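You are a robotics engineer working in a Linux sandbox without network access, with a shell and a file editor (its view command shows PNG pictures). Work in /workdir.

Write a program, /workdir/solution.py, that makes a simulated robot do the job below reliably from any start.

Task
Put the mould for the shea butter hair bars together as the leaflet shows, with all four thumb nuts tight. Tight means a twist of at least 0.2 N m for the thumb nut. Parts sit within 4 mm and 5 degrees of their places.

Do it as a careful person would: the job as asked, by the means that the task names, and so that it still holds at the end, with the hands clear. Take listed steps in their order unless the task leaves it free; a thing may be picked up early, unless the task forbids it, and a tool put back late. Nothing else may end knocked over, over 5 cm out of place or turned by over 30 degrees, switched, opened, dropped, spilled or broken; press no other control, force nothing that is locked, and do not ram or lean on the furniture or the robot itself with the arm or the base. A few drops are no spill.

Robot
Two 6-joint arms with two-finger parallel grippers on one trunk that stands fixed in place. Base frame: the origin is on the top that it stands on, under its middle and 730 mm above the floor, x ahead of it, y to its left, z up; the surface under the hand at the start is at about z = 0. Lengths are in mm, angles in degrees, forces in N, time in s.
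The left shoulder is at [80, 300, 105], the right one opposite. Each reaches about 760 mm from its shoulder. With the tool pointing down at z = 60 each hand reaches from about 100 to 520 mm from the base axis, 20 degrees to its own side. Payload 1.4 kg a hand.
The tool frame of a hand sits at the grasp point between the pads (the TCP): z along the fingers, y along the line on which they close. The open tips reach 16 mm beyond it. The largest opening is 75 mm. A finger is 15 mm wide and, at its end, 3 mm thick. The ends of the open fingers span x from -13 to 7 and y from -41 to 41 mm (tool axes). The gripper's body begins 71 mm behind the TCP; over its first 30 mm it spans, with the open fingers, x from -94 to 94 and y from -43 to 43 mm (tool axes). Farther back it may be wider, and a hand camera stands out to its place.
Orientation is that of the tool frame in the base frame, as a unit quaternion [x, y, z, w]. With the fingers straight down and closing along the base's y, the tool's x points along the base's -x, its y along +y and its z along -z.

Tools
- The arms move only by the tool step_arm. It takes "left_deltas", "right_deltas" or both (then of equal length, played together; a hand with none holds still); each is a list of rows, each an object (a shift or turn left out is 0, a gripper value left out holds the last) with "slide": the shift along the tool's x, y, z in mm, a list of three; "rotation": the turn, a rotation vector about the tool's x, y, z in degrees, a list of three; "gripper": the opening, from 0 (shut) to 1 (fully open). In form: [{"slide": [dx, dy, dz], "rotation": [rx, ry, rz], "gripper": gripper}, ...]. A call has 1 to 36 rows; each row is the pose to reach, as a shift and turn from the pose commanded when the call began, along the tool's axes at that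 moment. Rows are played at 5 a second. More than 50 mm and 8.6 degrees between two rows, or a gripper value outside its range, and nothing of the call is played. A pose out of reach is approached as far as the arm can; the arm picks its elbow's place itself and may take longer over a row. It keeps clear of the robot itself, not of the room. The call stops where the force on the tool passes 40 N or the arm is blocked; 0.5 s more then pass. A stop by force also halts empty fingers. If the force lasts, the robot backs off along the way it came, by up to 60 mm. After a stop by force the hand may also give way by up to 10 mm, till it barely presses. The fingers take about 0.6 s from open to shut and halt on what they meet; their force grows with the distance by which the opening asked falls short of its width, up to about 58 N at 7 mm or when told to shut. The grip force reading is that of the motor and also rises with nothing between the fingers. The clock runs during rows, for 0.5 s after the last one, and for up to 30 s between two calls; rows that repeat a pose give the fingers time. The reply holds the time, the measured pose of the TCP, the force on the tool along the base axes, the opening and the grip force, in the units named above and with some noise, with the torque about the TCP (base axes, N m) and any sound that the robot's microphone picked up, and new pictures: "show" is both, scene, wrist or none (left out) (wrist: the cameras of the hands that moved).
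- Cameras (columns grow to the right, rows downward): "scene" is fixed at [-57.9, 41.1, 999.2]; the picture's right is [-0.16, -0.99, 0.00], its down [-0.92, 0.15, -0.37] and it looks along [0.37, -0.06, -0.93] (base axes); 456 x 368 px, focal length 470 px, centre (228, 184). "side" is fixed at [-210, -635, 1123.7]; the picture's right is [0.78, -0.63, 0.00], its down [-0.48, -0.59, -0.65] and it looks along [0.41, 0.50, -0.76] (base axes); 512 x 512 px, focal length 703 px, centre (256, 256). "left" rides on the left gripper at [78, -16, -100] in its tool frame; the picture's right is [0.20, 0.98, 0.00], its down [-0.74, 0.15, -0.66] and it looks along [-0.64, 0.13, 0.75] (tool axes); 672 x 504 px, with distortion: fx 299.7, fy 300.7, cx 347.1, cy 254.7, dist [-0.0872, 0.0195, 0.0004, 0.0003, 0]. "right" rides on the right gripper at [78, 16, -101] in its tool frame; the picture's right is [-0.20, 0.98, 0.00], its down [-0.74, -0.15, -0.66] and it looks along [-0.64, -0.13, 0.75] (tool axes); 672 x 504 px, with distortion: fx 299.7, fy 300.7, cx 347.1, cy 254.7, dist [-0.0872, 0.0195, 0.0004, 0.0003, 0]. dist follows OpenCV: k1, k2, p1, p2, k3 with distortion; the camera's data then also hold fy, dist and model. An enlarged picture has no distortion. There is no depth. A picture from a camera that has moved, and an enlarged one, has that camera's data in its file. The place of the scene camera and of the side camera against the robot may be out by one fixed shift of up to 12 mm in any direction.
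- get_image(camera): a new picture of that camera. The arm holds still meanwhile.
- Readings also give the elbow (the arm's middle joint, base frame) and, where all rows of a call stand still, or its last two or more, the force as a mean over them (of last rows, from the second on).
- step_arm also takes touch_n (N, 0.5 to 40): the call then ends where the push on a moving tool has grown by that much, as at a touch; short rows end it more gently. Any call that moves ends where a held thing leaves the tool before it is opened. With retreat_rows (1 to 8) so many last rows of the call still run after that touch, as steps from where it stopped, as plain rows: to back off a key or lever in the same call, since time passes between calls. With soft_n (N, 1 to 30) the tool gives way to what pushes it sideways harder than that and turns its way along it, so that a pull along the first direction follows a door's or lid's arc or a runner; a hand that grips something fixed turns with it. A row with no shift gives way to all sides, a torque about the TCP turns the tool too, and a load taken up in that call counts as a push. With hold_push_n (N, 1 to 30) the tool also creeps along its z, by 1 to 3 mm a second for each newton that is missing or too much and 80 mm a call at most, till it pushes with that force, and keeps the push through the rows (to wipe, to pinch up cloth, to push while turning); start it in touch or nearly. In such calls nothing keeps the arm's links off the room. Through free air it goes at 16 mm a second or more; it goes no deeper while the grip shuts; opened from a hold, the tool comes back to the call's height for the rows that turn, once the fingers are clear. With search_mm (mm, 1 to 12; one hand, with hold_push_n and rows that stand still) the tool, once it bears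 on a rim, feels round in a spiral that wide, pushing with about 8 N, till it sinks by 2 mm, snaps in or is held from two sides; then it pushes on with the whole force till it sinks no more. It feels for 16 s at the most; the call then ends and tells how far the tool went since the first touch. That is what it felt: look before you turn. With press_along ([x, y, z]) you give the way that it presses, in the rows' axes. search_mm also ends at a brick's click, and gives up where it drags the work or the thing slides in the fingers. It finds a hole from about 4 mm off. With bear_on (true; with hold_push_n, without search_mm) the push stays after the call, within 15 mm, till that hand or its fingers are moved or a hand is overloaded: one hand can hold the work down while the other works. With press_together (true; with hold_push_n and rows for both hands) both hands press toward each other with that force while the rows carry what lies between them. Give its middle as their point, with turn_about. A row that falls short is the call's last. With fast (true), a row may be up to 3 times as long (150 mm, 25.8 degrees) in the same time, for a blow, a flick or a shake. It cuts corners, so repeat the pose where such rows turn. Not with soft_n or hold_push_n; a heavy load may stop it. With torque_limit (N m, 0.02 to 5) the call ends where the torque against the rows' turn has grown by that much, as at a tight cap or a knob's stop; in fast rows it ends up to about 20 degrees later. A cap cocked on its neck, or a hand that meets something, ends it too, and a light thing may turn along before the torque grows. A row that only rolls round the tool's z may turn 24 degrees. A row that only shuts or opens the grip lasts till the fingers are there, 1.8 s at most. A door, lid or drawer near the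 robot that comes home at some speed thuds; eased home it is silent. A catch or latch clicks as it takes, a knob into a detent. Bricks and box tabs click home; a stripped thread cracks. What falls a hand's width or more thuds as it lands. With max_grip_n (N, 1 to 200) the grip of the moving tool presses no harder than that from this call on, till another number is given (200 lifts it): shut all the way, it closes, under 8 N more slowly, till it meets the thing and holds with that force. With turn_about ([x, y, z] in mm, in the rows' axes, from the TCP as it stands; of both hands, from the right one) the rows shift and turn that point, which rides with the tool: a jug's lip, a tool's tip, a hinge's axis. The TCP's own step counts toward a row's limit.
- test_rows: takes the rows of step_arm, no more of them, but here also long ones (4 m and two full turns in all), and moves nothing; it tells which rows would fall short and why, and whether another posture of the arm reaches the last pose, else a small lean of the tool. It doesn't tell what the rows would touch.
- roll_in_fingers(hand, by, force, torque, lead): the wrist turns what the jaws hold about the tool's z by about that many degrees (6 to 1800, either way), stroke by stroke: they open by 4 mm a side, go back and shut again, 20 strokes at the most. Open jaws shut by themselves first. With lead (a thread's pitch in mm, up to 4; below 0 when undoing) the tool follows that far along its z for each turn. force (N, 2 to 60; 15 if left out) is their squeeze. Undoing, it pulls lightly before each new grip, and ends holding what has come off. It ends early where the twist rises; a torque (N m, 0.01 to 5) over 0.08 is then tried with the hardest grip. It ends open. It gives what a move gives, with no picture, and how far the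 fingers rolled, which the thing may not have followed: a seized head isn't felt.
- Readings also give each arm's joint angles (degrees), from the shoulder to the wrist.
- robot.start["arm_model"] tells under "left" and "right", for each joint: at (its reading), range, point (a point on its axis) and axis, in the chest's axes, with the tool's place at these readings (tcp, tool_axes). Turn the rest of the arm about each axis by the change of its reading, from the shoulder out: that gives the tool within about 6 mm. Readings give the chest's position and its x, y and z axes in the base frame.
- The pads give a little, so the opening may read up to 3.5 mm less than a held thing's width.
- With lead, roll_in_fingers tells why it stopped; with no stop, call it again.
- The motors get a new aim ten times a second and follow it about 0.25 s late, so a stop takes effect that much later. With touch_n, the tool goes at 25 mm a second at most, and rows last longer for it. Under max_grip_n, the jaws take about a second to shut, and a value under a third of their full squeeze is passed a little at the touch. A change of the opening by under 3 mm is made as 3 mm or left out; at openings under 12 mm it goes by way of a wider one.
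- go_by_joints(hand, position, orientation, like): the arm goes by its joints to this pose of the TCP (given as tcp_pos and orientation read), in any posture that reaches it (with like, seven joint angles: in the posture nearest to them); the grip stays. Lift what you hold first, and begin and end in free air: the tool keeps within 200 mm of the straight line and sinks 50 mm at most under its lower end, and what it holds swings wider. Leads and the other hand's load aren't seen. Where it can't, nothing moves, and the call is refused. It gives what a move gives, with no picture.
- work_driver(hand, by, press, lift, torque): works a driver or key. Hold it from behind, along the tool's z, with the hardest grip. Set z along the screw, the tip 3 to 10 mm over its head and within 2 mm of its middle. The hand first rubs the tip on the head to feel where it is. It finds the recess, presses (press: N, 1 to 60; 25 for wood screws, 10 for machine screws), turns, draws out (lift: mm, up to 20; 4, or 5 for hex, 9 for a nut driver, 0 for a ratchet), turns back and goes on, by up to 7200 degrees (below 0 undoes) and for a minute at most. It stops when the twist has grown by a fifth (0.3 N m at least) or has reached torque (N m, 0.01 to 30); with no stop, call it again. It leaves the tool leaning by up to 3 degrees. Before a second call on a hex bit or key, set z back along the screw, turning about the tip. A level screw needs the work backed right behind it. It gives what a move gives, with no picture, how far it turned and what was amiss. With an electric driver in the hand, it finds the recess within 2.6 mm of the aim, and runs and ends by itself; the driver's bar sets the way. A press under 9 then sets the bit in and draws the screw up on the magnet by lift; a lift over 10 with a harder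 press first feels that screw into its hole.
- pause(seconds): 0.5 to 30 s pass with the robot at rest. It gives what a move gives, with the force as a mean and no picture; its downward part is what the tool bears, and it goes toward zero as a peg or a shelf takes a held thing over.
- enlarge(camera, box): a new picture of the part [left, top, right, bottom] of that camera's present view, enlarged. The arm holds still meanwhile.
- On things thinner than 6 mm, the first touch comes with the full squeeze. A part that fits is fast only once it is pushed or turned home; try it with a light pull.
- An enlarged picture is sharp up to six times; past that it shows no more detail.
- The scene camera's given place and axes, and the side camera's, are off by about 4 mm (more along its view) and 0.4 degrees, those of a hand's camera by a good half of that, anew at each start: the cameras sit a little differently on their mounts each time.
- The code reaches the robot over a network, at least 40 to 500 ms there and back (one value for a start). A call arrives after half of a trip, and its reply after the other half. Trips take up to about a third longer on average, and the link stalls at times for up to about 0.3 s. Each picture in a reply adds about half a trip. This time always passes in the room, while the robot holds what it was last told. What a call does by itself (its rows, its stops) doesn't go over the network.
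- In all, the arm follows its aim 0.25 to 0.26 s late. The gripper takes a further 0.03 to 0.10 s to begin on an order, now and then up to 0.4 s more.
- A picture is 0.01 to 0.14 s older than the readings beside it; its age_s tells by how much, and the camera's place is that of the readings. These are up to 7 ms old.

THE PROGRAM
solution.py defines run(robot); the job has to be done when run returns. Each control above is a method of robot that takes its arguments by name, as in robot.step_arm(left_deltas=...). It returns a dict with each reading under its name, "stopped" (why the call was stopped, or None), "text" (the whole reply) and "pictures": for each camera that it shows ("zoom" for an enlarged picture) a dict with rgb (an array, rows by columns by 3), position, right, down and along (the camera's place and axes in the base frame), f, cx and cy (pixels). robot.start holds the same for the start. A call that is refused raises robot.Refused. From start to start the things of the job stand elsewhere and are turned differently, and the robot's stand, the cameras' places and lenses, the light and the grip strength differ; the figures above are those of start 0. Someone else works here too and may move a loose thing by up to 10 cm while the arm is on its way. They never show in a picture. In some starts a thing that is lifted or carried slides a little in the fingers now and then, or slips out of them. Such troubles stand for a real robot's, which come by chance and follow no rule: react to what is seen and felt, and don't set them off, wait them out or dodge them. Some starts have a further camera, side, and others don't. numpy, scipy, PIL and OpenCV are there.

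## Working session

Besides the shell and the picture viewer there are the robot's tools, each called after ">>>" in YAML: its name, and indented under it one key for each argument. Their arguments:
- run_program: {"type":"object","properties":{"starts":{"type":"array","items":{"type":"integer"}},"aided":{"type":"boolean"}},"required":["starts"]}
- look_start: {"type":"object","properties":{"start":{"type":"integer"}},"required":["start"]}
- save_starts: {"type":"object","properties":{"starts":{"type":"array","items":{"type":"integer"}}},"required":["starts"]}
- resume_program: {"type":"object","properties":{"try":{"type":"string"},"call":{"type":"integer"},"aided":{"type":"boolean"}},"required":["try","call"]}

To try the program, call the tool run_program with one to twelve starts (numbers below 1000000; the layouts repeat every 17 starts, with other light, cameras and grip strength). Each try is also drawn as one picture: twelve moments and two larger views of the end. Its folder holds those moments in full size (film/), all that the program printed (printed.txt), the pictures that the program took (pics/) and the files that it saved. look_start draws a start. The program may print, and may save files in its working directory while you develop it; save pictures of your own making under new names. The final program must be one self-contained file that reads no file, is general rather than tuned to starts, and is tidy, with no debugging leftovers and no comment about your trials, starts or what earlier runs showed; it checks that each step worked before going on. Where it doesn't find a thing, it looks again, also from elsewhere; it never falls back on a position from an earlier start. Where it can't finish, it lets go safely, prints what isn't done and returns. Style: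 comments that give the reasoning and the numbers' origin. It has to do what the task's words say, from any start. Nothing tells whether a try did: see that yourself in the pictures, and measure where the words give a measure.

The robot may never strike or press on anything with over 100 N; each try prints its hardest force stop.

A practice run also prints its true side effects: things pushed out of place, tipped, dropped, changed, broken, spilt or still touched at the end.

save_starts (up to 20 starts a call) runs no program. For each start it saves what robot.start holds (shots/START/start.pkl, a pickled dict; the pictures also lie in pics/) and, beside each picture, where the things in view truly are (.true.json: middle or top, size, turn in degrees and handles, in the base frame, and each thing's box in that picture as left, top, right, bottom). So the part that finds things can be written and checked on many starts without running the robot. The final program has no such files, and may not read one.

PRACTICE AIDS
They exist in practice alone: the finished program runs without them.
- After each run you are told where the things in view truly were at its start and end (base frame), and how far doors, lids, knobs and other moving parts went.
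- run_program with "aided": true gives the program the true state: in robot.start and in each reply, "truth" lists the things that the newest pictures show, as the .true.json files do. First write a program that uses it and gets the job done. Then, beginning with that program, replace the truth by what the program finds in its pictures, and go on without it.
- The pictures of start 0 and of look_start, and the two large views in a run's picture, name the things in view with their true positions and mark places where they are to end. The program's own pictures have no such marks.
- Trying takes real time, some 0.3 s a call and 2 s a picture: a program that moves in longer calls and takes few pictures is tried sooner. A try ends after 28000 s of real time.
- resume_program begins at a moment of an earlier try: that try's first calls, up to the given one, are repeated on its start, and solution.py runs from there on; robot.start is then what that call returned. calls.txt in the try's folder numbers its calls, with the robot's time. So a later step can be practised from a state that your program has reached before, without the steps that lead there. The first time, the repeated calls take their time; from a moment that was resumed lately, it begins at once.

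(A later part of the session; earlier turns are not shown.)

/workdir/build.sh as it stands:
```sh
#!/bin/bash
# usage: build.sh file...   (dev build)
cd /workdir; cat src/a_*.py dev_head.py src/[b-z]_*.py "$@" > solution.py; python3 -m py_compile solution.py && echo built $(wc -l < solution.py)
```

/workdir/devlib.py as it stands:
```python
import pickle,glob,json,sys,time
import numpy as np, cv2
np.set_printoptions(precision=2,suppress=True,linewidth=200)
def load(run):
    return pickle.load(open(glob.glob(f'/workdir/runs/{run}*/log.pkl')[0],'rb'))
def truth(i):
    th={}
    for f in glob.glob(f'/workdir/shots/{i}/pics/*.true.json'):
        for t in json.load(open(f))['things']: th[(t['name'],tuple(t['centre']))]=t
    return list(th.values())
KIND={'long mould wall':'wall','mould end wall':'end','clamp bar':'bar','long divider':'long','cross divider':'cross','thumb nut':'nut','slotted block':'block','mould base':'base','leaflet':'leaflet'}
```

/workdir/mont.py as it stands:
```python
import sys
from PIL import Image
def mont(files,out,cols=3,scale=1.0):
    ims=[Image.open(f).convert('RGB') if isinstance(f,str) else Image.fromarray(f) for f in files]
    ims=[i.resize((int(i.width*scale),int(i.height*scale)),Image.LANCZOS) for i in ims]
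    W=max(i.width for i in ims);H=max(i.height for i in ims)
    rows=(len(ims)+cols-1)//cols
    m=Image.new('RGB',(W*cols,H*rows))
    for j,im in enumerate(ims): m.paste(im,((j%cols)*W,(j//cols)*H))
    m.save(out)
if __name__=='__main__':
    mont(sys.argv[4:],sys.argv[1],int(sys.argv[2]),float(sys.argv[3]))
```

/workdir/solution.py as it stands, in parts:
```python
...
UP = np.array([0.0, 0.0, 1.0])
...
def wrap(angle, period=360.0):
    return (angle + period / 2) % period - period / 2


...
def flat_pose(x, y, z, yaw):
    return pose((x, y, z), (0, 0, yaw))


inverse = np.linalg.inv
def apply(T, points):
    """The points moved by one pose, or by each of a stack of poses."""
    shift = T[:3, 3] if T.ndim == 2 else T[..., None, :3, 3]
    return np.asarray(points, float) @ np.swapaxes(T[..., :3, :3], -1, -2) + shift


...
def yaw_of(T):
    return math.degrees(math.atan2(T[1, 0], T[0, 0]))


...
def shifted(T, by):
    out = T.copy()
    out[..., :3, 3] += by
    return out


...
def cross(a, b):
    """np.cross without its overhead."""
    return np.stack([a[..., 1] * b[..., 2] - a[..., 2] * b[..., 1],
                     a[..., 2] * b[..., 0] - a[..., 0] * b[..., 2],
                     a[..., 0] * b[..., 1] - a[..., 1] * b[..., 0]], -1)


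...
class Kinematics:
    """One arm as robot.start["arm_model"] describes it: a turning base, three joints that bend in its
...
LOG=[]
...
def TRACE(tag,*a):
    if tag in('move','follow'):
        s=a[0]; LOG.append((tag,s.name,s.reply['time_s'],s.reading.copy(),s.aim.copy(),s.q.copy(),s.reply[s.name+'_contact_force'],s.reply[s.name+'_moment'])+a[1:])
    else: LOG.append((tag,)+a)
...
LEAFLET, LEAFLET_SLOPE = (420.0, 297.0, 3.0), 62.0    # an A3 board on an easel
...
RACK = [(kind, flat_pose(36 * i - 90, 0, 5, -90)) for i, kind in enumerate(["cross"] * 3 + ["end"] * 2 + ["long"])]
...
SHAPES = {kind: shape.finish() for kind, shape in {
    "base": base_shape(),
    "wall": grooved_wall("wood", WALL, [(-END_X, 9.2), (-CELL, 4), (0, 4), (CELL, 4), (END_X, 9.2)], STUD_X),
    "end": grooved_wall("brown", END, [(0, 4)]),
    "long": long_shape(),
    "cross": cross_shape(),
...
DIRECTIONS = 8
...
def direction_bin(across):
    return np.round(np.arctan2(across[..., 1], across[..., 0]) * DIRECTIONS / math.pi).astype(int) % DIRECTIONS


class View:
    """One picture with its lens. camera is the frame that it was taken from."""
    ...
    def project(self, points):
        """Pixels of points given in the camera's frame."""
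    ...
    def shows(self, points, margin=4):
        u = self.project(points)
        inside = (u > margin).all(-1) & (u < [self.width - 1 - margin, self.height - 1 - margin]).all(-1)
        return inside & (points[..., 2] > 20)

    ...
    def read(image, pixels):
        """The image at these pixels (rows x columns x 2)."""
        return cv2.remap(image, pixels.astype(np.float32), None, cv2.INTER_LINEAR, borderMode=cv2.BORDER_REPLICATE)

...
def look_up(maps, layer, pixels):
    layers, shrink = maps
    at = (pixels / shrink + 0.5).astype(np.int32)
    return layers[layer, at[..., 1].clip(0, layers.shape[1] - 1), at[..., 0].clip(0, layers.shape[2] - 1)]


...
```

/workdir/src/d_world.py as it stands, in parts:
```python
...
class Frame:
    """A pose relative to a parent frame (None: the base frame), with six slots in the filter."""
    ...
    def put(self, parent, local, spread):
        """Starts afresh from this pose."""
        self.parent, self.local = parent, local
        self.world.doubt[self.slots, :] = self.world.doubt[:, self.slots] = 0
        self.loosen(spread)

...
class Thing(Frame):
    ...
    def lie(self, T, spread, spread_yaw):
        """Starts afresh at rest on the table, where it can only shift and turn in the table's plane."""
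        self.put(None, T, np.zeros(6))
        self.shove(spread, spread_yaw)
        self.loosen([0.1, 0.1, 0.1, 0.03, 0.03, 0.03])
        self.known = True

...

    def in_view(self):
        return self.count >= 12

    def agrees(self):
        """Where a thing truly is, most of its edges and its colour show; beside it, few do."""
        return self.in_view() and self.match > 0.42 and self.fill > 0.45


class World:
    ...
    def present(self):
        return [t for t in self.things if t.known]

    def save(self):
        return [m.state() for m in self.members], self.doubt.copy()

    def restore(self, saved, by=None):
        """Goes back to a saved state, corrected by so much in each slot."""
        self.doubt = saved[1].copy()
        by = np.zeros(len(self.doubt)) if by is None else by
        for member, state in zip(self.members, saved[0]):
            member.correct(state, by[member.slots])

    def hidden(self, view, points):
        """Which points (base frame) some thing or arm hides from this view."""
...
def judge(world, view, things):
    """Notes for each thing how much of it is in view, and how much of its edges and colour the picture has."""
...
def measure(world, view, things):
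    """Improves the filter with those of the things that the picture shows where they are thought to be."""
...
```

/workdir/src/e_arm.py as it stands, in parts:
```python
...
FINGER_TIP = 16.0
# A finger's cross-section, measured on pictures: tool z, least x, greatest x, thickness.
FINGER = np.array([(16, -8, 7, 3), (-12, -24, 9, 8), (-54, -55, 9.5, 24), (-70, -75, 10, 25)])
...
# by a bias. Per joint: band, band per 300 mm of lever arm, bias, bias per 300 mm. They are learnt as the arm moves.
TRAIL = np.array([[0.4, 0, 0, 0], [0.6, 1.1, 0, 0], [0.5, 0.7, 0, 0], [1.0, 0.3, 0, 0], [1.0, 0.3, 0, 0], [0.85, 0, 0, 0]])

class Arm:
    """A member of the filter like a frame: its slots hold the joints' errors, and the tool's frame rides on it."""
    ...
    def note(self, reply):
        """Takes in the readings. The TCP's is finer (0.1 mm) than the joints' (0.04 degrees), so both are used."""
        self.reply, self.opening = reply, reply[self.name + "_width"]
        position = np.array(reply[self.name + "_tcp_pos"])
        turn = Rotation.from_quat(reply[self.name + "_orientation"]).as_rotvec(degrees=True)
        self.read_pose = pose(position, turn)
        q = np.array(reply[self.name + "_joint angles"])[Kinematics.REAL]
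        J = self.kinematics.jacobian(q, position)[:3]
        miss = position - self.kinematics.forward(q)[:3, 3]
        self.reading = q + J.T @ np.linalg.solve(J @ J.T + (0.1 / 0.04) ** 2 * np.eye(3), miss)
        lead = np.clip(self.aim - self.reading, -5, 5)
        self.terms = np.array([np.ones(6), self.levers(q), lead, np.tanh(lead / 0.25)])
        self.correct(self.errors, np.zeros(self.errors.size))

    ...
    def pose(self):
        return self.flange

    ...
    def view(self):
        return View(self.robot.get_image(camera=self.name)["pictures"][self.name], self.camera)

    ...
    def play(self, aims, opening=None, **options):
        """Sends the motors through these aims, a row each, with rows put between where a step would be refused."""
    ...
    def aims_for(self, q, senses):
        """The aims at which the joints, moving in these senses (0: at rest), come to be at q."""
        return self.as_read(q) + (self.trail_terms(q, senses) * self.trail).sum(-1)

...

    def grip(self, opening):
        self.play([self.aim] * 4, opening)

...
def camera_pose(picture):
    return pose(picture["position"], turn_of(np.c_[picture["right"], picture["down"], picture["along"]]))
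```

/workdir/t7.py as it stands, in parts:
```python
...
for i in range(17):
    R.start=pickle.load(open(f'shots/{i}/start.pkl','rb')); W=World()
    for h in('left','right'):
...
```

View /workdir/v/a.png

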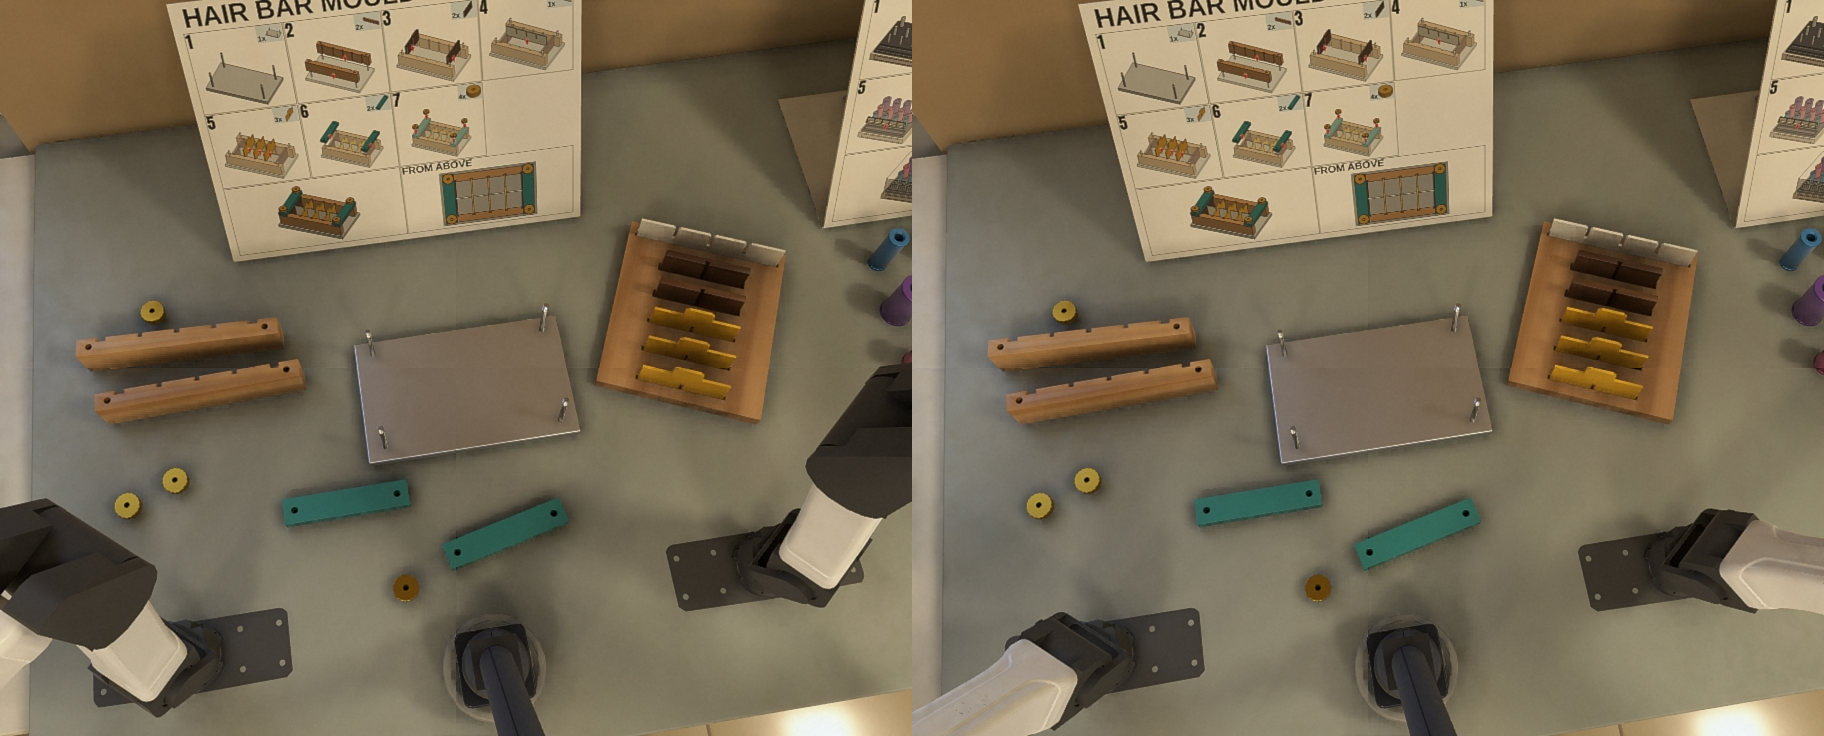

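```bash
cd /workdir && python3 - <<'E'
s=open('src/e_arm.py').read()
s=s.replace("[[0.4, 0, 0, 0], [0.6, 1.1, 0, 0], [0.5, 0.7, 0, 0], [1.0, 0.3, 0, 0], [1.0, 0.3, 0, 0], [0.85, 0, 0, 0]]","[[0.7, 0, 0, 0], [0.45, 1.05, 0, 0], [0.5, 0.7, 0, 0], [1.25, 0.3, 0, 0], [1.15, 0.3, 0, 0], [1.05, 0, 0, 0]]")
s=s.replace('''    def grip(self, opening):''','''    def nudge(self, by):
        """Turns joints by a fraction of a degree. They would stick and then jump, so they are swung to and fro
        about the goal, less each time; that leaves them within about 0.15 degrees of it."""
        q, senses = self.q + by, np.sign(by)
        swings = np.repeat([1.45, -1.28, 1.14, -1.0, 0.85], 2)
        self.play([self.aims_for(q, swing * senses) for swing in (*swings, 0)])

    def grip(self, opening):''')
open('src/e_arm.py','w').write(s)
E
cat > src/f_find.py <<'E'


# ----------------------------------------------------------------------------------------------
# Finding a thing whose place is not known.
# ----------------------------------------------------------------------------------------------
HALF_TURN = flat_pose(0, 0, 0, 180)


def at_rest(kind, turn=(0, 0, 0)):
    """The pose of a thing that is turned like this and rests on the table with its middle over the origin."""
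    shape, T = SHAPES[kind], pose(turn=turn)
    return shifted(T, np.abs(T[2, :3]) @ shape.size / 2 * UP - T[:3, :3] @ shape.middle)


def top_face(kind, rest):
    """Of the face that shows most from above: its middle, points on its rim, the rim's way and its outward
    normal at each, and the face's two sizes."""
    shape = SHAPES[kind]
    axis = int(np.argmax(np.abs(rest[2, :3]) / shape.size))
    (a, b), (u, v) = np.delete(shape.size, axis), np.delete(rest[:3, :3], axis, 1).T
    middle = apply(rest, shape.middle) + rest[:3, axis] * math.copysign(shape.size[axis] / 2, rest[2, axis])
    if kind == "nut" and axis == 2:
        outward = np.array([math.cos(t) * u + math.sin(t) * v for t in np.radians(np.arange(0, 360, 30))])
        return middle, middle + a / 2 * outward, cross(UP, outward), outward, (a, b)
    rim = [(middle + side * out * far / 2 + share * way * length, way, side * out)
           for way, length, out, far in ((u, a, v, b), (v, b, u, a)) for side in (-1, 1)
           for share in np.linspace(-0.5, 0.5, 2 * int(np.clip(length / 25, 2, 7)) + 1)[1::2]]
    return (middle, *np.transpose(rim, (1, 0, 2)), (a, b))


def sweep(world, view, kind, rest, low, high):
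    """Lays a thing's top face all over this stretch of the table, at all turns. Returns (score, pose) for the
    places where its colour is inside and not outside and there are edges along its rim, the best first."""
    middle, rim, ways, outward, sizes = top_face(kind, rest)
    colour, back = SHAPES[kind].colour, inverse(view.camera.pose())
    points = np.vstack([rim, rim + 4 * ways, rim - min(8, min(sizes) / 3) * outward, rim + 8 * outward]).astype(np.float32)
    step = float(np.clip(min(sizes) / 2.5, 8, 16))
    turn_step = min(360.0, math.degrees(step / (max(sizes) / 2)))
    places = np.stack(np.meshgrid(*[np.arange(a, b, step) for a, b in zip(low, high)]), -1).reshape(-1, 2)
    seen = apply(back, np.c_[places, np.zeros(len(places))] + middle)
    keep = view.shows(seen, -20)
    scale = view.focal[0] / np.median(seen[keep, 2]) if keep.any() else 1.0
    maps = view.maps([colour], max(1.5, 0.6 * step * scale))
    places = places[keep & (look_up(maps, DIRECTIONS, np.clip(view.project(seen), 12, (view.width - 12, view.height - 12))) > 0.25)]
    yaws = [0] if kind == "nut" and rest[2, 2] ** 2 > 0.5 else np.arange(0, 180 if abs(rest[2, :3]).max() > 0.99 else 360, turn_step)
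    tries = np.array([(x, y, yaw) for yaw in yaws for x, y in places], np.float32).reshape(-1, 3)

    def score(some):
        flat = (points[:, 0] + 1j * points[:, 1]) * np.exp(1j * np.radians(some[:, 2:])) + some[:, :1] + 1j * some[:, 1:2]
        where = np.stack([flat.real, flat.imag, np.broadcast_to(points[:, 2], flat.shape)], -1)
        on, ahead, inside, outside = np.split(view.project(apply(back, where)), 4, 1)
        edges = look_up(maps, (direction_bin(ahead - on) + DIRECTIONS // 2) % DIRECTIONS, on).mean(1)
        inside, outside = look_up(maps, DIRECTIONS, inside).mean(1), look_up(maps, DIRECTIONS, outside).mean(1)
        return inside * (2 * edges + (0 if colour == "grey" else 1 - outside))

    def best_apart(distance, most):
        scores = np.concatenate([score(tries[i:i + 4000]) for i in range(0, len(tries), 4000)])
        order, chosen = np.argsort(-scores)[:3000], []
        while len(order) and len(chosen) < most:
            chosen.append(order[0])
            order = order[np.linalg.norm(tries[order, :2] - tries[order[0], :2], axis=1) > distance]
        return tries[chosen], scores[chosen]

    if not len(tries):
        return []
    for share in (0.5, 0.25):
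        tries = np.repeat(best_apart(2 * share * step, 60)[0], 40, 0)
        tries = tries + share * world.random.normal(size=tries.shape) * (step, step, turn_step * (len(yaws) > 1))
        maps = view.maps([colour], max(1.5, 0.6 * share * step * scale))
    return [(s, flat_pose(x, y, 0, yaw) @ rest) for (x, y, yaw), s in zip(*best_apart(0.8 * min(sizes) + 5, 30))]


def taken(world, view, T, shape):
    """Whether a thing with this pose would be inside or behind one that is known already."""
    middle = apply(T, shape.middle)
    for other in world.present():
        inside = np.abs(apply(inverse(other.pose()), middle) - other.shape.middle) < other.shape.size / 2 + (5, 5, 12)
        if inside.all():
            return True
    return world.hidden(view, (middle + np.abs(T[2, :3]) @ shape.size / 2 * UP)[None])[0]


def face_grooves(world, view, thing):
    """Turns a wall round if the picture has the grooves' mouths along the other edge of its top. They differ in
    colour from the top beside them; plain wood does not. Returns whether it turned the wall."""
    notches = np.array(thing.shape.notches)
    rows = np.array([notches * (side, side, 1) + (x, 0, 0.2) for side in (1, -1) for x in (0, -9, 9)])
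    where = apply(thing.pose(), rows)
    seen = apply(inverse(view.camera.pose()), where)
    clear = (view.shows(seen) & ~world.hidden(view, where.reshape(-1, 3)).reshape(rows.shape[:2])).reshape(2, 3, -1).all(1)
    if not clear.any(1).all():
        return False
    logs = np.log(view.read(view.smooth, view.project(seen)) + 10).reshape(2, 3, -1, 3)
    contrast = np.linalg.norm(logs[:, 0] - logs[:, 1:].mean(1), axis=-1)
    own, other = (contrast * clear).sum(1) / clear.sum(1)
    TRACE("grooves", thing.kind, own, other)  # DBG
    if other > 1.5 * own + 0.03:
        thing.turn_round()
        return True
    return False


def find(world, view, thing, riders, rests, low, high):
    """Searches the picture for a thing between these corners of the table, and checks the likeliest places with
    the whole shape and what rides on it. Returns whether it was found."""
    for member in [thing] + riders:
        member.known = False
    guesses = [guess for rest in rests for guess in sweep(world, view, thing.kind, rest, low, high)]
    guesses = [T for _, T in sorted(guesses, key=lambda g: -g[0]) if not taken(world, view, T, thing.shape)][:5]
    saved, best, best_state = world.save(), 0.5, None    # wrong places score below 0.45, right ones above 0.6
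    for T in guesses:
        for turned in (T, T @ HALF_TURN) if riders else (T,):
            thing.lie(turned, 5, 4)
            for rider in riders:
                rider.known = True
            measure(world, view, [thing] + riders)
            if thing.agrees() and thing.shape.notches and face_grooves(world, view, thing):
                measure(world, view, [thing])
            seen = [t for t in [thing] + riders if t.in_view()]
            quality = np.mean([t.match * min(1.0, t.fill / 0.7) for t in seen]) if thing.agrees() else 0
            TRACE("guess", thing.kind, thing.pose(), thing.count, thing.match, thing.fill, quality)  # DBG
            if quality > best:
                best, best_state = quality, world.save()
            world.restore(saved)
        if best > 0.7:
            break
    world.restore(best_state or saved)
    for member in [thing] + riders:
        member.known = best_state is not None
    return thing.known


def whole_view(robot, name, camera):
    """A fixed camera's picture at twice its size, put together from four enlarged quarters."""
    height, width = robot.start["pictures"][name]["rgb"].shape[:2]
    tiles = [[robot.enlarge(camera=name, box=[left, top, left + width // 2, top + height // 2])["pictures"]["zoom"]
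              for left in (0, width // 2)] for top in (0, height // 2)]
    return View({**tiles[0][0], "rgb": np.vstack([np.hstack([tile["rgb"] for tile in row]) for row in tiles])}, camera)
E
python3 - <<'E'
s=open('/workdir/src/d_world.py').read()
s=s.replace('''    def in_view(self):''','''    def turn_round(self):
        """Takes the thing to be turned by half a turn about its own z."""
        signs = np.array([-1, -1, 1, -1, -1, 1])
        self.local = self.local @ flat_pose(0, 0, 0, 180)
        self.world.doubt[self.slots, :] *= signs[:, None]
        self.world.doubt[:, self.slots] *= signs

    def in_view(self):''')
open('/workdir/src/d_world.py','w').write(s)
E
cat > dev_draw.py <<'E'
def overlay(W,view,things=None,scale=1.0,crop=None):
    things=things or W.present(); keep=[(t.count,t.match,t.fill) for t in things]; judge(W,view,things); m=view.marks
    for t,k in zip(things,keep): t.count,t.match,t.fill=k
    im=cv2.resize(view.rgb,None,fx=scale,fy=scale,interpolation=cv2.INTER_CUBIC)
    for u,f in zip(m.pixels[m.on_edge],m.found[m.on_edge]):
        c=((u+0.5)*scale-0.5)*16
        cv2.circle(im,(int(c[0]),int(c[1])),12,(0,255,0) if f>.5 else (255,0,0),-1,cv2.LINE_AA,4)
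    return im
E
cat > t9.py <<'E'
from devlib import *
exec(open('solution.py').read()); exec(open('dev_draw.py').read())
from mont import mont
class R: pass
ims=[]
for d in sorted(glob.glob('runs/00[78]_*'),key=lambda d:int(d.split('start')[1])):
    i=int(d.split('start')[1])
    if len(sys.argv)>1 and str(i) not in sys.argv[1:]: continue
    R.start=pickle.load(open(f'shots/{i}/start.pkl','rb')); W=World(); A=[Arm(R,W,h) for h in('left','right')]
    _,p,reps=[x for x in pickle.load(open(d+'/log.pkl','rb')) if x[0]=='scene'][1]
    for a,r in zip(A,reps): a.aim=np.array(r[a.name+'_joint angles'])[Kinematics.REAL]; a.note(r)
    cam=Frame(W,None,camera_pose(p),[7,7,9,.4,.4,.4]); v=View(p,cam); LOG.clear(); t0=time.time()
    for k in ['leaflet','leaflet','block','base','wall','wall','bar','bar']+['nut']*4:
        t=Thing(W,k); riders=[]
        if k=='block':
            for kk,T in RACK: riders.append(Thing(W,kk)); riders[-1].put(t,T,[.8,.4,.2,1.2,.2,.4])
        find(W,v,t,riders,[at_rest(k,(LEAFLET_SLOPE,0,0) if k=='leaflet' else (0,0,0))],(-120,-800),(760,950))
    out=[]
    for t in W.things:
        c=[x for x in truth(i) if KIND.get(x['name'])==t.kind]
        if not t.known: out.append(t.kind+' MISSING')
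        elif c and t.kind!='leaflet':
            x=min(c,key=lambda x:np.linalg.norm(t.middle()[:2]-x['centre'][:2])); e=np.linalg.norm(t.middle()[:2]-x['centre'][:2]); ey=0 if t.kind=='nut' else wrap(yaw_of(t.pose())-x['yaw'],360 if t.kind in('wall','end','block') else 180)
            if e>12 or abs(ey)>3: out.append('%s off %.0f %.0f'%(t.kind,e,ey))
    G=[x for x in LOG if x[0]=='guess']
    print(i,'%.1fs'%(time.time()-t0),out,' '.join('%s%.0f'%(x[1][:2],100*x[6]) for x in G),[(round(float(x[2]),2),round(float(x[3]),2)) for x in LOG if x[0]=='grooves'][:3],W.things[0].middle())
    ims.append(overlay(W,v))
mont(ims[:6],'v/a.png',3,0.7 if len(ims)>2 else 1)
E
./build.sh && python3 t9.py
```

```text
built 1199
0 8.2s ['leaflet MISSING'] le93 bl12 bl97 ba85 wa96 wa98 ba100 ba90 nu96 nu100 nu87 nu96 [(0.76, 0.03), (1.09, 0.03)] [579.08  11.31 131.86]
1 9.5s [] le98 le76 bl10 bl94 ba92 wa100 wa97 ba100 ba100 nu100 nu92 nu100 nu100 [(0.6, 0.02), (1.08, 0.02)] [574.05 180.74 131.89]
2 9.7s ['cross off 23 -0', 'cross off 21 -0', 'cross off 22 -0', 'end off 24 -0', 'end off 22 -0', 'long off 25 -0', 'wall off 18 -1', 'wall off 20 -1', 'bar off 19 -0', 'bar off 17 -1', 'nut off 20 0', 'nut off 15 0', 'nut off 17 0', 'nut off 21 0'] le97 le97 bl97 bl15 ba93 wa100 wa100 ba96 ba100 nu88 nu96 nu100 nu100 [(0.03, 1.36), (0.54, 0.01)] [543.89 333.02 131.86]
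4 10.2s ['leaflet MISSING', 'nut MISSING'] le99 le46 bl95 bl14 ba93 wa97 wa100 ba99 ba99 nu97 nu100 nu100 [(0.98, 0.01), (0.03, 1.23)] [574.84 174.33 131.85]
8 8.4s ['leaflet MISSING', 'block off 12 0', 'cross off 13 0', 'end off 12 0', 'end off 13 1', 'long off 13 0', 'wall off 12 -0', 'nut off 12 0'] le100 le0 bl15 bl94 ba93 wa97 wa99 ba100 ba99 nu100 nu99 nu100 nu100 [(0.95, 0.02), (0.02, 1.3)] [ 553.33 -127.5   131.84]
9 8.5s ['leaflet MISSING', 'nut off 12 0', 'nut off 12 0'] le93 bl96 bl52 ba97 wa93 wa98 ba100 ba100 nu100 nu100 nu100 nu100 [(0.02, 0.62), (1.8, 0.02)] [587.73 287.73 131.88]
```

```bash
cd /workdir && ls && wc -l src/*.py && cat build.sh dev_head.py && cat src/a_geom.py src/b_shapes.py
```

```text
__pycache__
an1.py
an2.py
build.sh
bundle.py
chk.py
crop.py
dev_draw.py
dev_hand.py
dev_head.py
dev_search0.py
devlib.py
exp1.py
exp2.py
exp3.py
exp4.py
exp_base.py
m1.py
m2.py
mont.py
old
pics
plot.py
runs
shots
show.py
solution.py
src
start0
t1.py
t2.py
t3.py
t4.py
t5.py
t6.py
t7.py
t8.py
t9.py
v
  159 src/a_geom.py
  180 src/b_shapes.py
  159 src/c_sight.py
  292 src/d_world.py
  263 src/e_arm.py
  138 src/f_find.py
 1191 total
#!/bin/bash
# usage: build.sh file...   (dev build)
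cd /workdir; cat src/a_*.py dev_head.py src/[b-z]_*.py "$@" > solution.py; python3 -m py_compile solution.py && echo built $(wc -l < solution.py)
import pickle, os, time
LOG=[]
np.set_printoptions(precision=2,suppress=True,linewidth=200)
def TRACE(tag,*a):
    if tag in('move','follow'):
        s=a[0]; LOG.append((tag,s.name,s.reply['time_s'],s.reading.copy(),s.aim.copy(),s.q.copy(),s.reply[s.name+'_contact_force'],s.reply[s.name+'_moment'])+a[1:])
    else: LOG.append((tag,)+a)
def save(): pickle.dump(LOG,open('log.pkl','wb'))
import itertools
import math
import numpy as np
import cv2
from scipy.linalg import block_diag
from scipy.spatial import ConvexHull
from scipy.spatial.transform import Rotation

# ----------------------------------------------------------------------------------------------
# Poses are 4 x 4 matrices; lengths are in mm and angles in degrees unless a name says radians.
# ----------------------------------------------------------------------------------------------
UP = np.array([0.0, 0.0, 1.0])


class Trouble(Exception):
    """A step did not work; the message says what was seen or felt."""


def unit(v):
    v = np.asarray(v, float)
    return v / np.linalg.norm(v)


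def wrap(angle, period=360.0):
    return (angle + period / 2) % period - period / 2


def rodrigues(rotvec_rad):
    return cv2.Rodrigues(np.asarray(rotvec_rad, float).reshape(3, 1))[0]


def pose(position=(0, 0, 0), turn=(0, 0, 0)):
    """The pose with this position and this rotation vector."""
    T = np.eye(4)
    T[:3, :3] = rodrigues(np.radians(turn))
    T[:3, 3] = position
    return T


def flat_pose(x, y, z, yaw):
    return pose((x, y, z), (0, 0, yaw))


inverse = np.linalg.inv


def apply(T, points):
    """The points moved by one pose, or by each of a stack of poses."""
    shift = T[:3, 3] if T.ndim == 2 else T[..., None, :3, 3]
    return np.asarray(points, float) @ np.swapaxes(T[..., :3, :3], -1, -2) + shift


def turn_of(T):
    """The rotation vector of a pose or of a rotation matrix."""
    return Rotation.from_matrix(T[..., :3, :3]).as_rotvec(degrees=True)


def yaw_of(T):
    return math.degrees(math.atan2(T[1, 0], T[0, 0]))


def tilt_of(T):
    return math.degrees(math.acos(min(1.0, max(-1.0, T[2, 2]))))


def shifted(T, by):
    out = T.copy()
    out[..., :3, 3] += by
    return out


def blend(A, B, share):
    """The pose that lies this share of the way from A to B."""
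    out = A @ pose(turn=share * turn_of(inverse(A) @ B))
    out[:3, 3] = (1 - share) * A[:3, 3] + share * B[:3, 3]
    return out


def gap(A, B):
    """Distance and angle between two poses."""
    return np.linalg.norm(A[:3, 3] - B[:3, 3]), np.linalg.norm(turn_of(inverse(A) @ B))


def ramp(value, off, on):
    """0 at off and beyond, 1 at on and beyond."""
    return np.clip((value - off) / (on - off), 0, 1)


def cross(a, b):
    """np.cross without its overhead."""
    return np.stack([a[..., 1] * b[..., 2] - a[..., 2] * b[..., 1],
                     a[..., 2] * b[..., 0] - a[..., 0] * b[..., 2],
                     a[..., 0] * b[..., 1] - a[..., 1] * b[..., 0]], -1)


def skew(v):
    return np.array([[0, -v[2], v[1]], [v[2], 0, -v[0]], [-v[1], v[0], 0]])


class Kinematics:
    """One arm as robot.start["arm_model"] describes it: a turning base, three joints that bend in its
    upright plane, one that swings the hand sideways and one that rolls it. Takes stacks of postures too."""
    REAL = [0, 1, 3, 4, 5, 6]                     # the third reading belongs to no joint
    SQUARE = np.array([0, 0, 90, 0, 90, 0.0])     # the upper arm upright, the hand level and straight ahead

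    def __init__(self, model, chest):
        self.zero = np.array(model["at"])[self.REAL]
        self.low, self.high = np.array(model["range"])[self.REAL].T
        self.points = np.array(model["point"])[self.REAL] + chest
        self.axes = np.array([unit(model["axis"][i]) for i in self.REAL])
        self.skews = np.array([skew(a) for a in self.axes])
        self.tool = pose(np.array(model["tcp"]) + chest, turn_of(np.array(model["tool_axes"]).T))
        self.base = self.points[0, :2]
        tool, points, axes = self.chain(self.SQUARE)
        self.signs = np.round(axes[range(6), [2, 1, 1, 1, 2, 0]])
        wrist = np.array([points[4, 0], self.base[1], points[5, 2]])    # where the last two axes cross
        self.wrist, self.level = apply(inverse(tool), wrist), tool[:3, :3]
        in_plane = [complex(p[0] - self.base[0], p[2]) for p in (*points[1:4], wrist)]
        self.shoulder, (self.upper, self.fore, self.palm) = in_plane[0], np.diff(in_plane)

    def chain(self, q):
        """The tool's pose, a point on each joint's axis, and those axes."""
        a = np.radians(q - self.zero)[..., None, None]
        turns = np.eye(3) + np.sin(a) * self.skews + (1 - np.cos(a)) * (self.skews @ self.skews)
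        links = np.zeros(turns.shape[:-2] + (4, 4))
        links[..., :3, :3], links[..., 3, 3] = turns, 1
        links[..., :3, 3] = self.points - (turns @ self.points[..., None])[..., 0]
        for i in range(1, 6):
            links[..., i, :, :] = links[..., i - 1, :, :] @ links[..., i, :, :]
        turns = links[..., :3, :3]
        return (links[..., 5, :, :] @ self.tool, (turns @ self.points[..., None])[..., 0] + links[..., :3, 3],
                (turns @ self.axes[..., None])[..., 0])

    def forward(self, q):
        return self.chain(q)[0]

    def jacobian(self, q, point):
        """How a point that rides with the tool shifts (mm) and turns (degrees) per degree of each joint."""
        _, points, axes = self.chain(q)
        return np.vstack([math.radians(1) * cross(axes, point - points).T, axes.T])

    def solve(self, T):
        """The elbow-up posture for a tool pose, whatever the joints' ranges; NaN where it is out of reach."""
        wrist = T[..., :3, :3] @ self.wrist + T[..., :3, 3]
        out = wrist[..., 0] - self.base[0] + 1j * (wrist[..., 1] - self.base[1])
        R = T[..., :3, :3] @ self.level.T
        flat = (R[..., 0, :] + 1j * R[..., 1, :]) * np.exp(-1j * np.angle(out))[..., None]
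        # With the base's turn taken out, R is a pitch about y, a swing about z and a roll about x.
        pitch = np.arctan2(-R[..., 2, 0], flat.real[..., 0])
        swing = np.arcsin(np.clip(flat.imag[..., 0], -1, 1))
        roll = np.arctan2(-flat.imag[..., 2], flat.imag[..., 1])
        span = abs(out) + 1j * wrist[..., 2] - self.palm * np.exp(-1j * pitch) - self.shoulder
        a, b = abs(self.upper), abs(self.fore)
        cosine = (abs(span) ** 2 - a * a - b * b) / (2 * a * b)
        bend = np.arccos(np.where(abs(cosine) <= 1, cosine, np.nan))
        shoulder = np.angle(self.upper / span) - np.arctan2(b * np.sin(bend), a + b * np.cos(bend))
        elbow = bend - np.angle(self.upper / self.fore)
        turns = np.stack([np.angle(out), shoulder, elbow, pitch - shoulder - elbow, swing, roll], -1)
        return self.SQUARE + self.signs * np.degrees(turns)


# ----------------------------------------------------------------------------------------------
# The shapes of the things. Each has its origin in the middle of its underside, x along its length.
# The sizes are measured on close pictures of the parts.
# ----------------------------------------------------------------------------------------------
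PLATE = (233.8, 141.6, 13.0)
STUD_X, STUD_Y, STUD_TOP, STUD_RADIUS = 97.35, 55.25, 80.0, 2.8
THREAD_FOOT = 68.0                # the studs are bright and threaded from here up
HOLE_RADIUS = 3.55
WALL, END, LONG, CROSS = (222.0, 19.85, 45.0), (96.0, 8.0, 45.0), (166.0, 3.05, 44.0), (96.0, 3.05, 60.0)
CELL, END_X = 40.85, 84.3         # from the middle of the mould to the outer cross dividers and to the end walls
BAR, NUT, BLOCK = (134.0, 27.8, 14.0), (26.2, 26.2, 15.2), (212.0, 184.2, 15.8)
HUB = 5.5                         # a nut's knurled disc stands this high on its narrower hub
LEAFLET, LEAFLET_SLOPE = (420.0, 297.0, 3.0), 62.0    # an A3 board on an easel
# The block has a slot every 36 mm, whose floor is 5 mm above the table.
RACK = [(kind, flat_pose(36 * i - 90, 0, 5, -90)) for i, kind in enumerate(["cross"] * 3 + ["end"] * 2 + ["long"])]


def box_planes(low, high):
    """A box as the planes [normal, offset] that bound it: inside, normal . p <= offset."""
    return np.c_[np.vstack([np.eye(3), -np.eye(3)]), np.r_[high, -np.array(low, float)]]


def post_planes(x, y, radius, foot, top):
    a = np.radians(np.arange(0, 360, 36.0))
    sides = np.c_[np.cos(a), np.sin(a), 0 * a, radius + x * np.cos(a) + y * np.sin(a)]
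    return np.vstack([sides, [0, 0, 1, top], [0, 0, -1, -foot]])


def hull_planes(corners):
    return np.unique(np.round(ConvexHull(corners).equations, 6), axis=0) * [1, 1, 1, -1]


def stacked(solids):
    """Convex solids in one array; those with fewer planes repeat their first."""
    most = max(len(s) for s in solids)
    return np.array([np.vstack([s] + [s[:1]] * (most - len(s))) for s in solids])


def rectangle(length, width):
    return [(-length / 2, -width / 2), (length / 2, -width / 2), (length / 2, width / 2), (-length / 2, width / 2)]


def prism_edges(outline, axis, low, high):
    """Edges as start, end and the normals of the two faces that meet there. The outline runs
    anticlockwise, in (x, y) for the axis z and in (x, z) for the axis y."""
    u, v, w = np.eye(3)[[0, 1, 2] if axis == "z" else [0, 2, 1]]
    corners = [a * u + b * v for a, b in outline]
    sides = list(zip(corners, corners[1:] + corners[:1]))
    ways = [unit(b - a) for a, b in sides]
    normals = [(d @ v) * u - (d @ u) * v for d in ways]
    edges = []
    for i, (a, b) in enumerate(sides):
        edges += [(a + low * w, b + low * w, normals[i], -w), (a + high * w, b + high * w, normals[i], w)]
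        if ways[i - 1] @ normals[i] > 0.5:    # a hollow corner shows no edge
            edges.append((a + low * w, a + high * w, normals[i - 1], normals[i]))
    return edges


class Shape:
    """What a camera can see of a thing, what the thing hides, and the room that it takes."""

    def __init__(self, colour, size):
        self.colour, self.size = colour, np.array(size)
        self.middle = self.size * UP / 2
        self.edges = []
        self.rims = []       # level circles: x, y, z, radius, and 1 for a post's top, 0 for its foot, -1 for a hole
        self.posts = []      # upright cylinders: x, y, radius, foot, top
        self.spots = []      # points on the faces, with their normals
        self.notches = []    # the middles of the grooves' mouths
        self.solids = []
        self.room = [(self.middle, self.size / 2)]    # boxes as middle and half size

    def box(self, low, high):
        """Adds a solid box with spots on its faces."""
        self.solids.append(box_planes(low, high))
        spacing = max(8.0, self.size[1] / 10)
        grid = [np.linspace(a, b, 2 * max(1, int((b - a) / spacing)) + 1)[1::2] for a, b in zip(low, high)]
        for axis in range(3):
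            for side, at in ((-1, low[axis]), (1, high[axis])):
                face = [[at] if i == axis else grid[i] for i in range(3)]
                self.spots += [(p, side * np.eye(3)[axis]) for p in itertools.product(*face)]

    def finish(self):
        self.edges = np.array(self.edges, float).reshape(-1, 4, 3)
        self.spots = np.array(self.spots, float)
        self.solids = stacked(self.solids)
        self.bounds = box_planes(np.min([m - h for m, h in self.room], 0), np.max([m + h for m, h in self.room], 0))
        return self


def slab(colour, size, hole_x=None):
    shape = Shape(colour, size)
    shape.edges = prism_edges(rectangle(*size[:2]), "z", 0, size[2])
    shape.box(shape.middle - shape.size / 2, shape.middle + shape.size / 2)
    shape.rims = [(x, 0, size[2], HOLE_RADIUS, -1) for x in (-hole_x, hole_x)] if hole_x else []
    return shape


def grooved_wall(colour, size, grooves, hole_x=None):
    """A wall with upright grooves (middle, width) in its face at -y; they are 4.6 deep and flare by 1.3 at the top."""
    length, thick, high = size
    front, floor = -thick / 2, 4.6 - thick / 2

    def outline(flare):
        corners = rectangle(length, thick)
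        notches = [(x + side * (width / 2 + flare), y) for x, width in grooves
                   for side, y in ((-1, front), (-1, floor), (1, floor), (1, front))]
        return prism_edges(corners[:1] + notches + corners[1:], "z", 0, high)

    shape = Shape(colour, size)
    shape.edges = [wide if wide[3][2] > 0 else narrow for narrow, wide in zip(outline(0), outline(1.3))]
    shape.box((-length / 2, floor, 0), (length / 2, thick / 2, high))
    ends = [-length / 2] + [x + side * width / 2 for x, width in grooves for side in (-1, 1)] + [length / 2]
    for a, b in zip(ends[::2], ends[1::2]):
        shape.box((a, front, 0), (b, floor, high))
    shape.rims = [(x, 0, high, HOLE_RADIUS, -1) for x in (-hole_x, hole_x)] if hole_x else []
    shape.notches = [(x, front + 2, high) for x, _ in grooves]
    return shape


def sheet(colour, size, right_half, boxes):
    """An upright sheet from the right half of its outline in (x, z), filled by boxes (x0, x1, z0, z1)."""
    shape, half = Shape(colour, size), size[1] / 2
    shape.edges = prism_edges(right_half + [(-x, z) for x, z in right_half[::-1]], "y", -half, half)
    for x0, x1, z0, z1 in boxes:
        shape.box((x0, -half, z0), (x1, half, z1))
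    return shape


def base_shape():
    shape = slab("grey", PLATE)
    for x, y in itertools.product((-STUD_X, STUD_X), (-STUD_Y, STUD_Y)):
        shape.posts.append((x, y, STUD_RADIUS, PLATE[2], STUD_TOP - 1))
        shape.rims += [(x, y, STUD_TOP - 1.4, STUD_RADIUS, 1)]    # below the tip's chamfer
        shape.rims += [(x, y, z, STUD_RADIUS, 0) for z in (THREAD_FOOT, PLATE[2])]
        shape.solids.append(post_planes(x, y, STUD_RADIUS, PLATE[2], STUD_TOP))
        shape.room.append((np.array([x, y, STUD_TOP / 2]), np.array([STUD_RADIUS, STUD_RADIUS, STUD_TOP / 2])))
    return shape


def long_shape():
    """Three slots, 4 wide and chamfered by 2, reach from the top down to a height of 21."""
    end, _, high = LONG
    slot = [(4, high), (2, high - 2), (2, 21), (-2, 21), (-2, high - 2), (-4, high)]
    ribs = [(-end / 2, -CELL - 2), (2 - CELL, -2), (2, CELL - 2), (CELL + 2, end / 2)]
    return sheet("grey", LONG, [(end / 2, 0), (end / 2, high)] + [(CELL + x, z) for x, z in slot] + slot[:3],
                 [(-end / 2, end / 2, 0, 21)] + [(a, b, 21, high) for a, b in ribs])


def cross_shape():
    """One slot reaches from below up to 22.5; a tab, 32 wide, stands on the shoulders, which are 44 high."""
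    end, top = CROSS[0] / 2, CROSS[2]
    shape = sheet("gold", CROSS, [(2, 22.5), (2, 2), (4, 0), (end, 0), (end, 44), (16, 44), (16, top - 4), (12, top)],
                  [(-end, -2, 0, 22.5), (2, end, 0, 22.5), (-end, end, 22.5, 44), (-16, 16, 44, top - 2)])
    shape.room = [(22 * UP, np.array([end, 1.5, 22])), (top / 2 * UP, np.array([16, 1.5, top / 2]))]
    return shape


def nut_shape():
    shape, radius, high = Shape("gold", NUT), NUT[0] / 2, NUT[2]
    shape.posts, shape.solids = [(0, 0, radius, HUB, high)], [post_planes(0, 0, radius - 0.3, HUB, high)]
    shape.rims = [(0, 0, high, radius, 1), (0, 0, HUB, radius, 0), (0, 0, high, 3.0, -1)]
    for a in np.radians(np.arange(0, 360, 20)):
        out = np.array([math.cos(a), math.sin(a), 0])
        shape.spots += [(r * out + high * UP, UP) for r in (6.5, 10.5)] + [(radius * out + (high + HUB) / 2 * UP, out)]
    return shape


SHAPES = {kind: shape.finish() for kind, shape in {
    "base": base_shape(),
    "wall": grooved_wall("wood", WALL, [(-END_X, 9.2), (-CELL, 4), (0, 4), (CELL, 4), (END_X, 9.2)], STUD_X),
    "end": grooved_wall("brown", END, [(0, 4)]),
    "long": long_shape(),
    "cross": cross_shape(),
    "bar": slab("teal", BAR, STUD_Y),
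    "nut": nut_shape(),
    "block": slab("warm", BLOCK),
    "leaflet": slab("bright", LEAFLET)}.items()}
```

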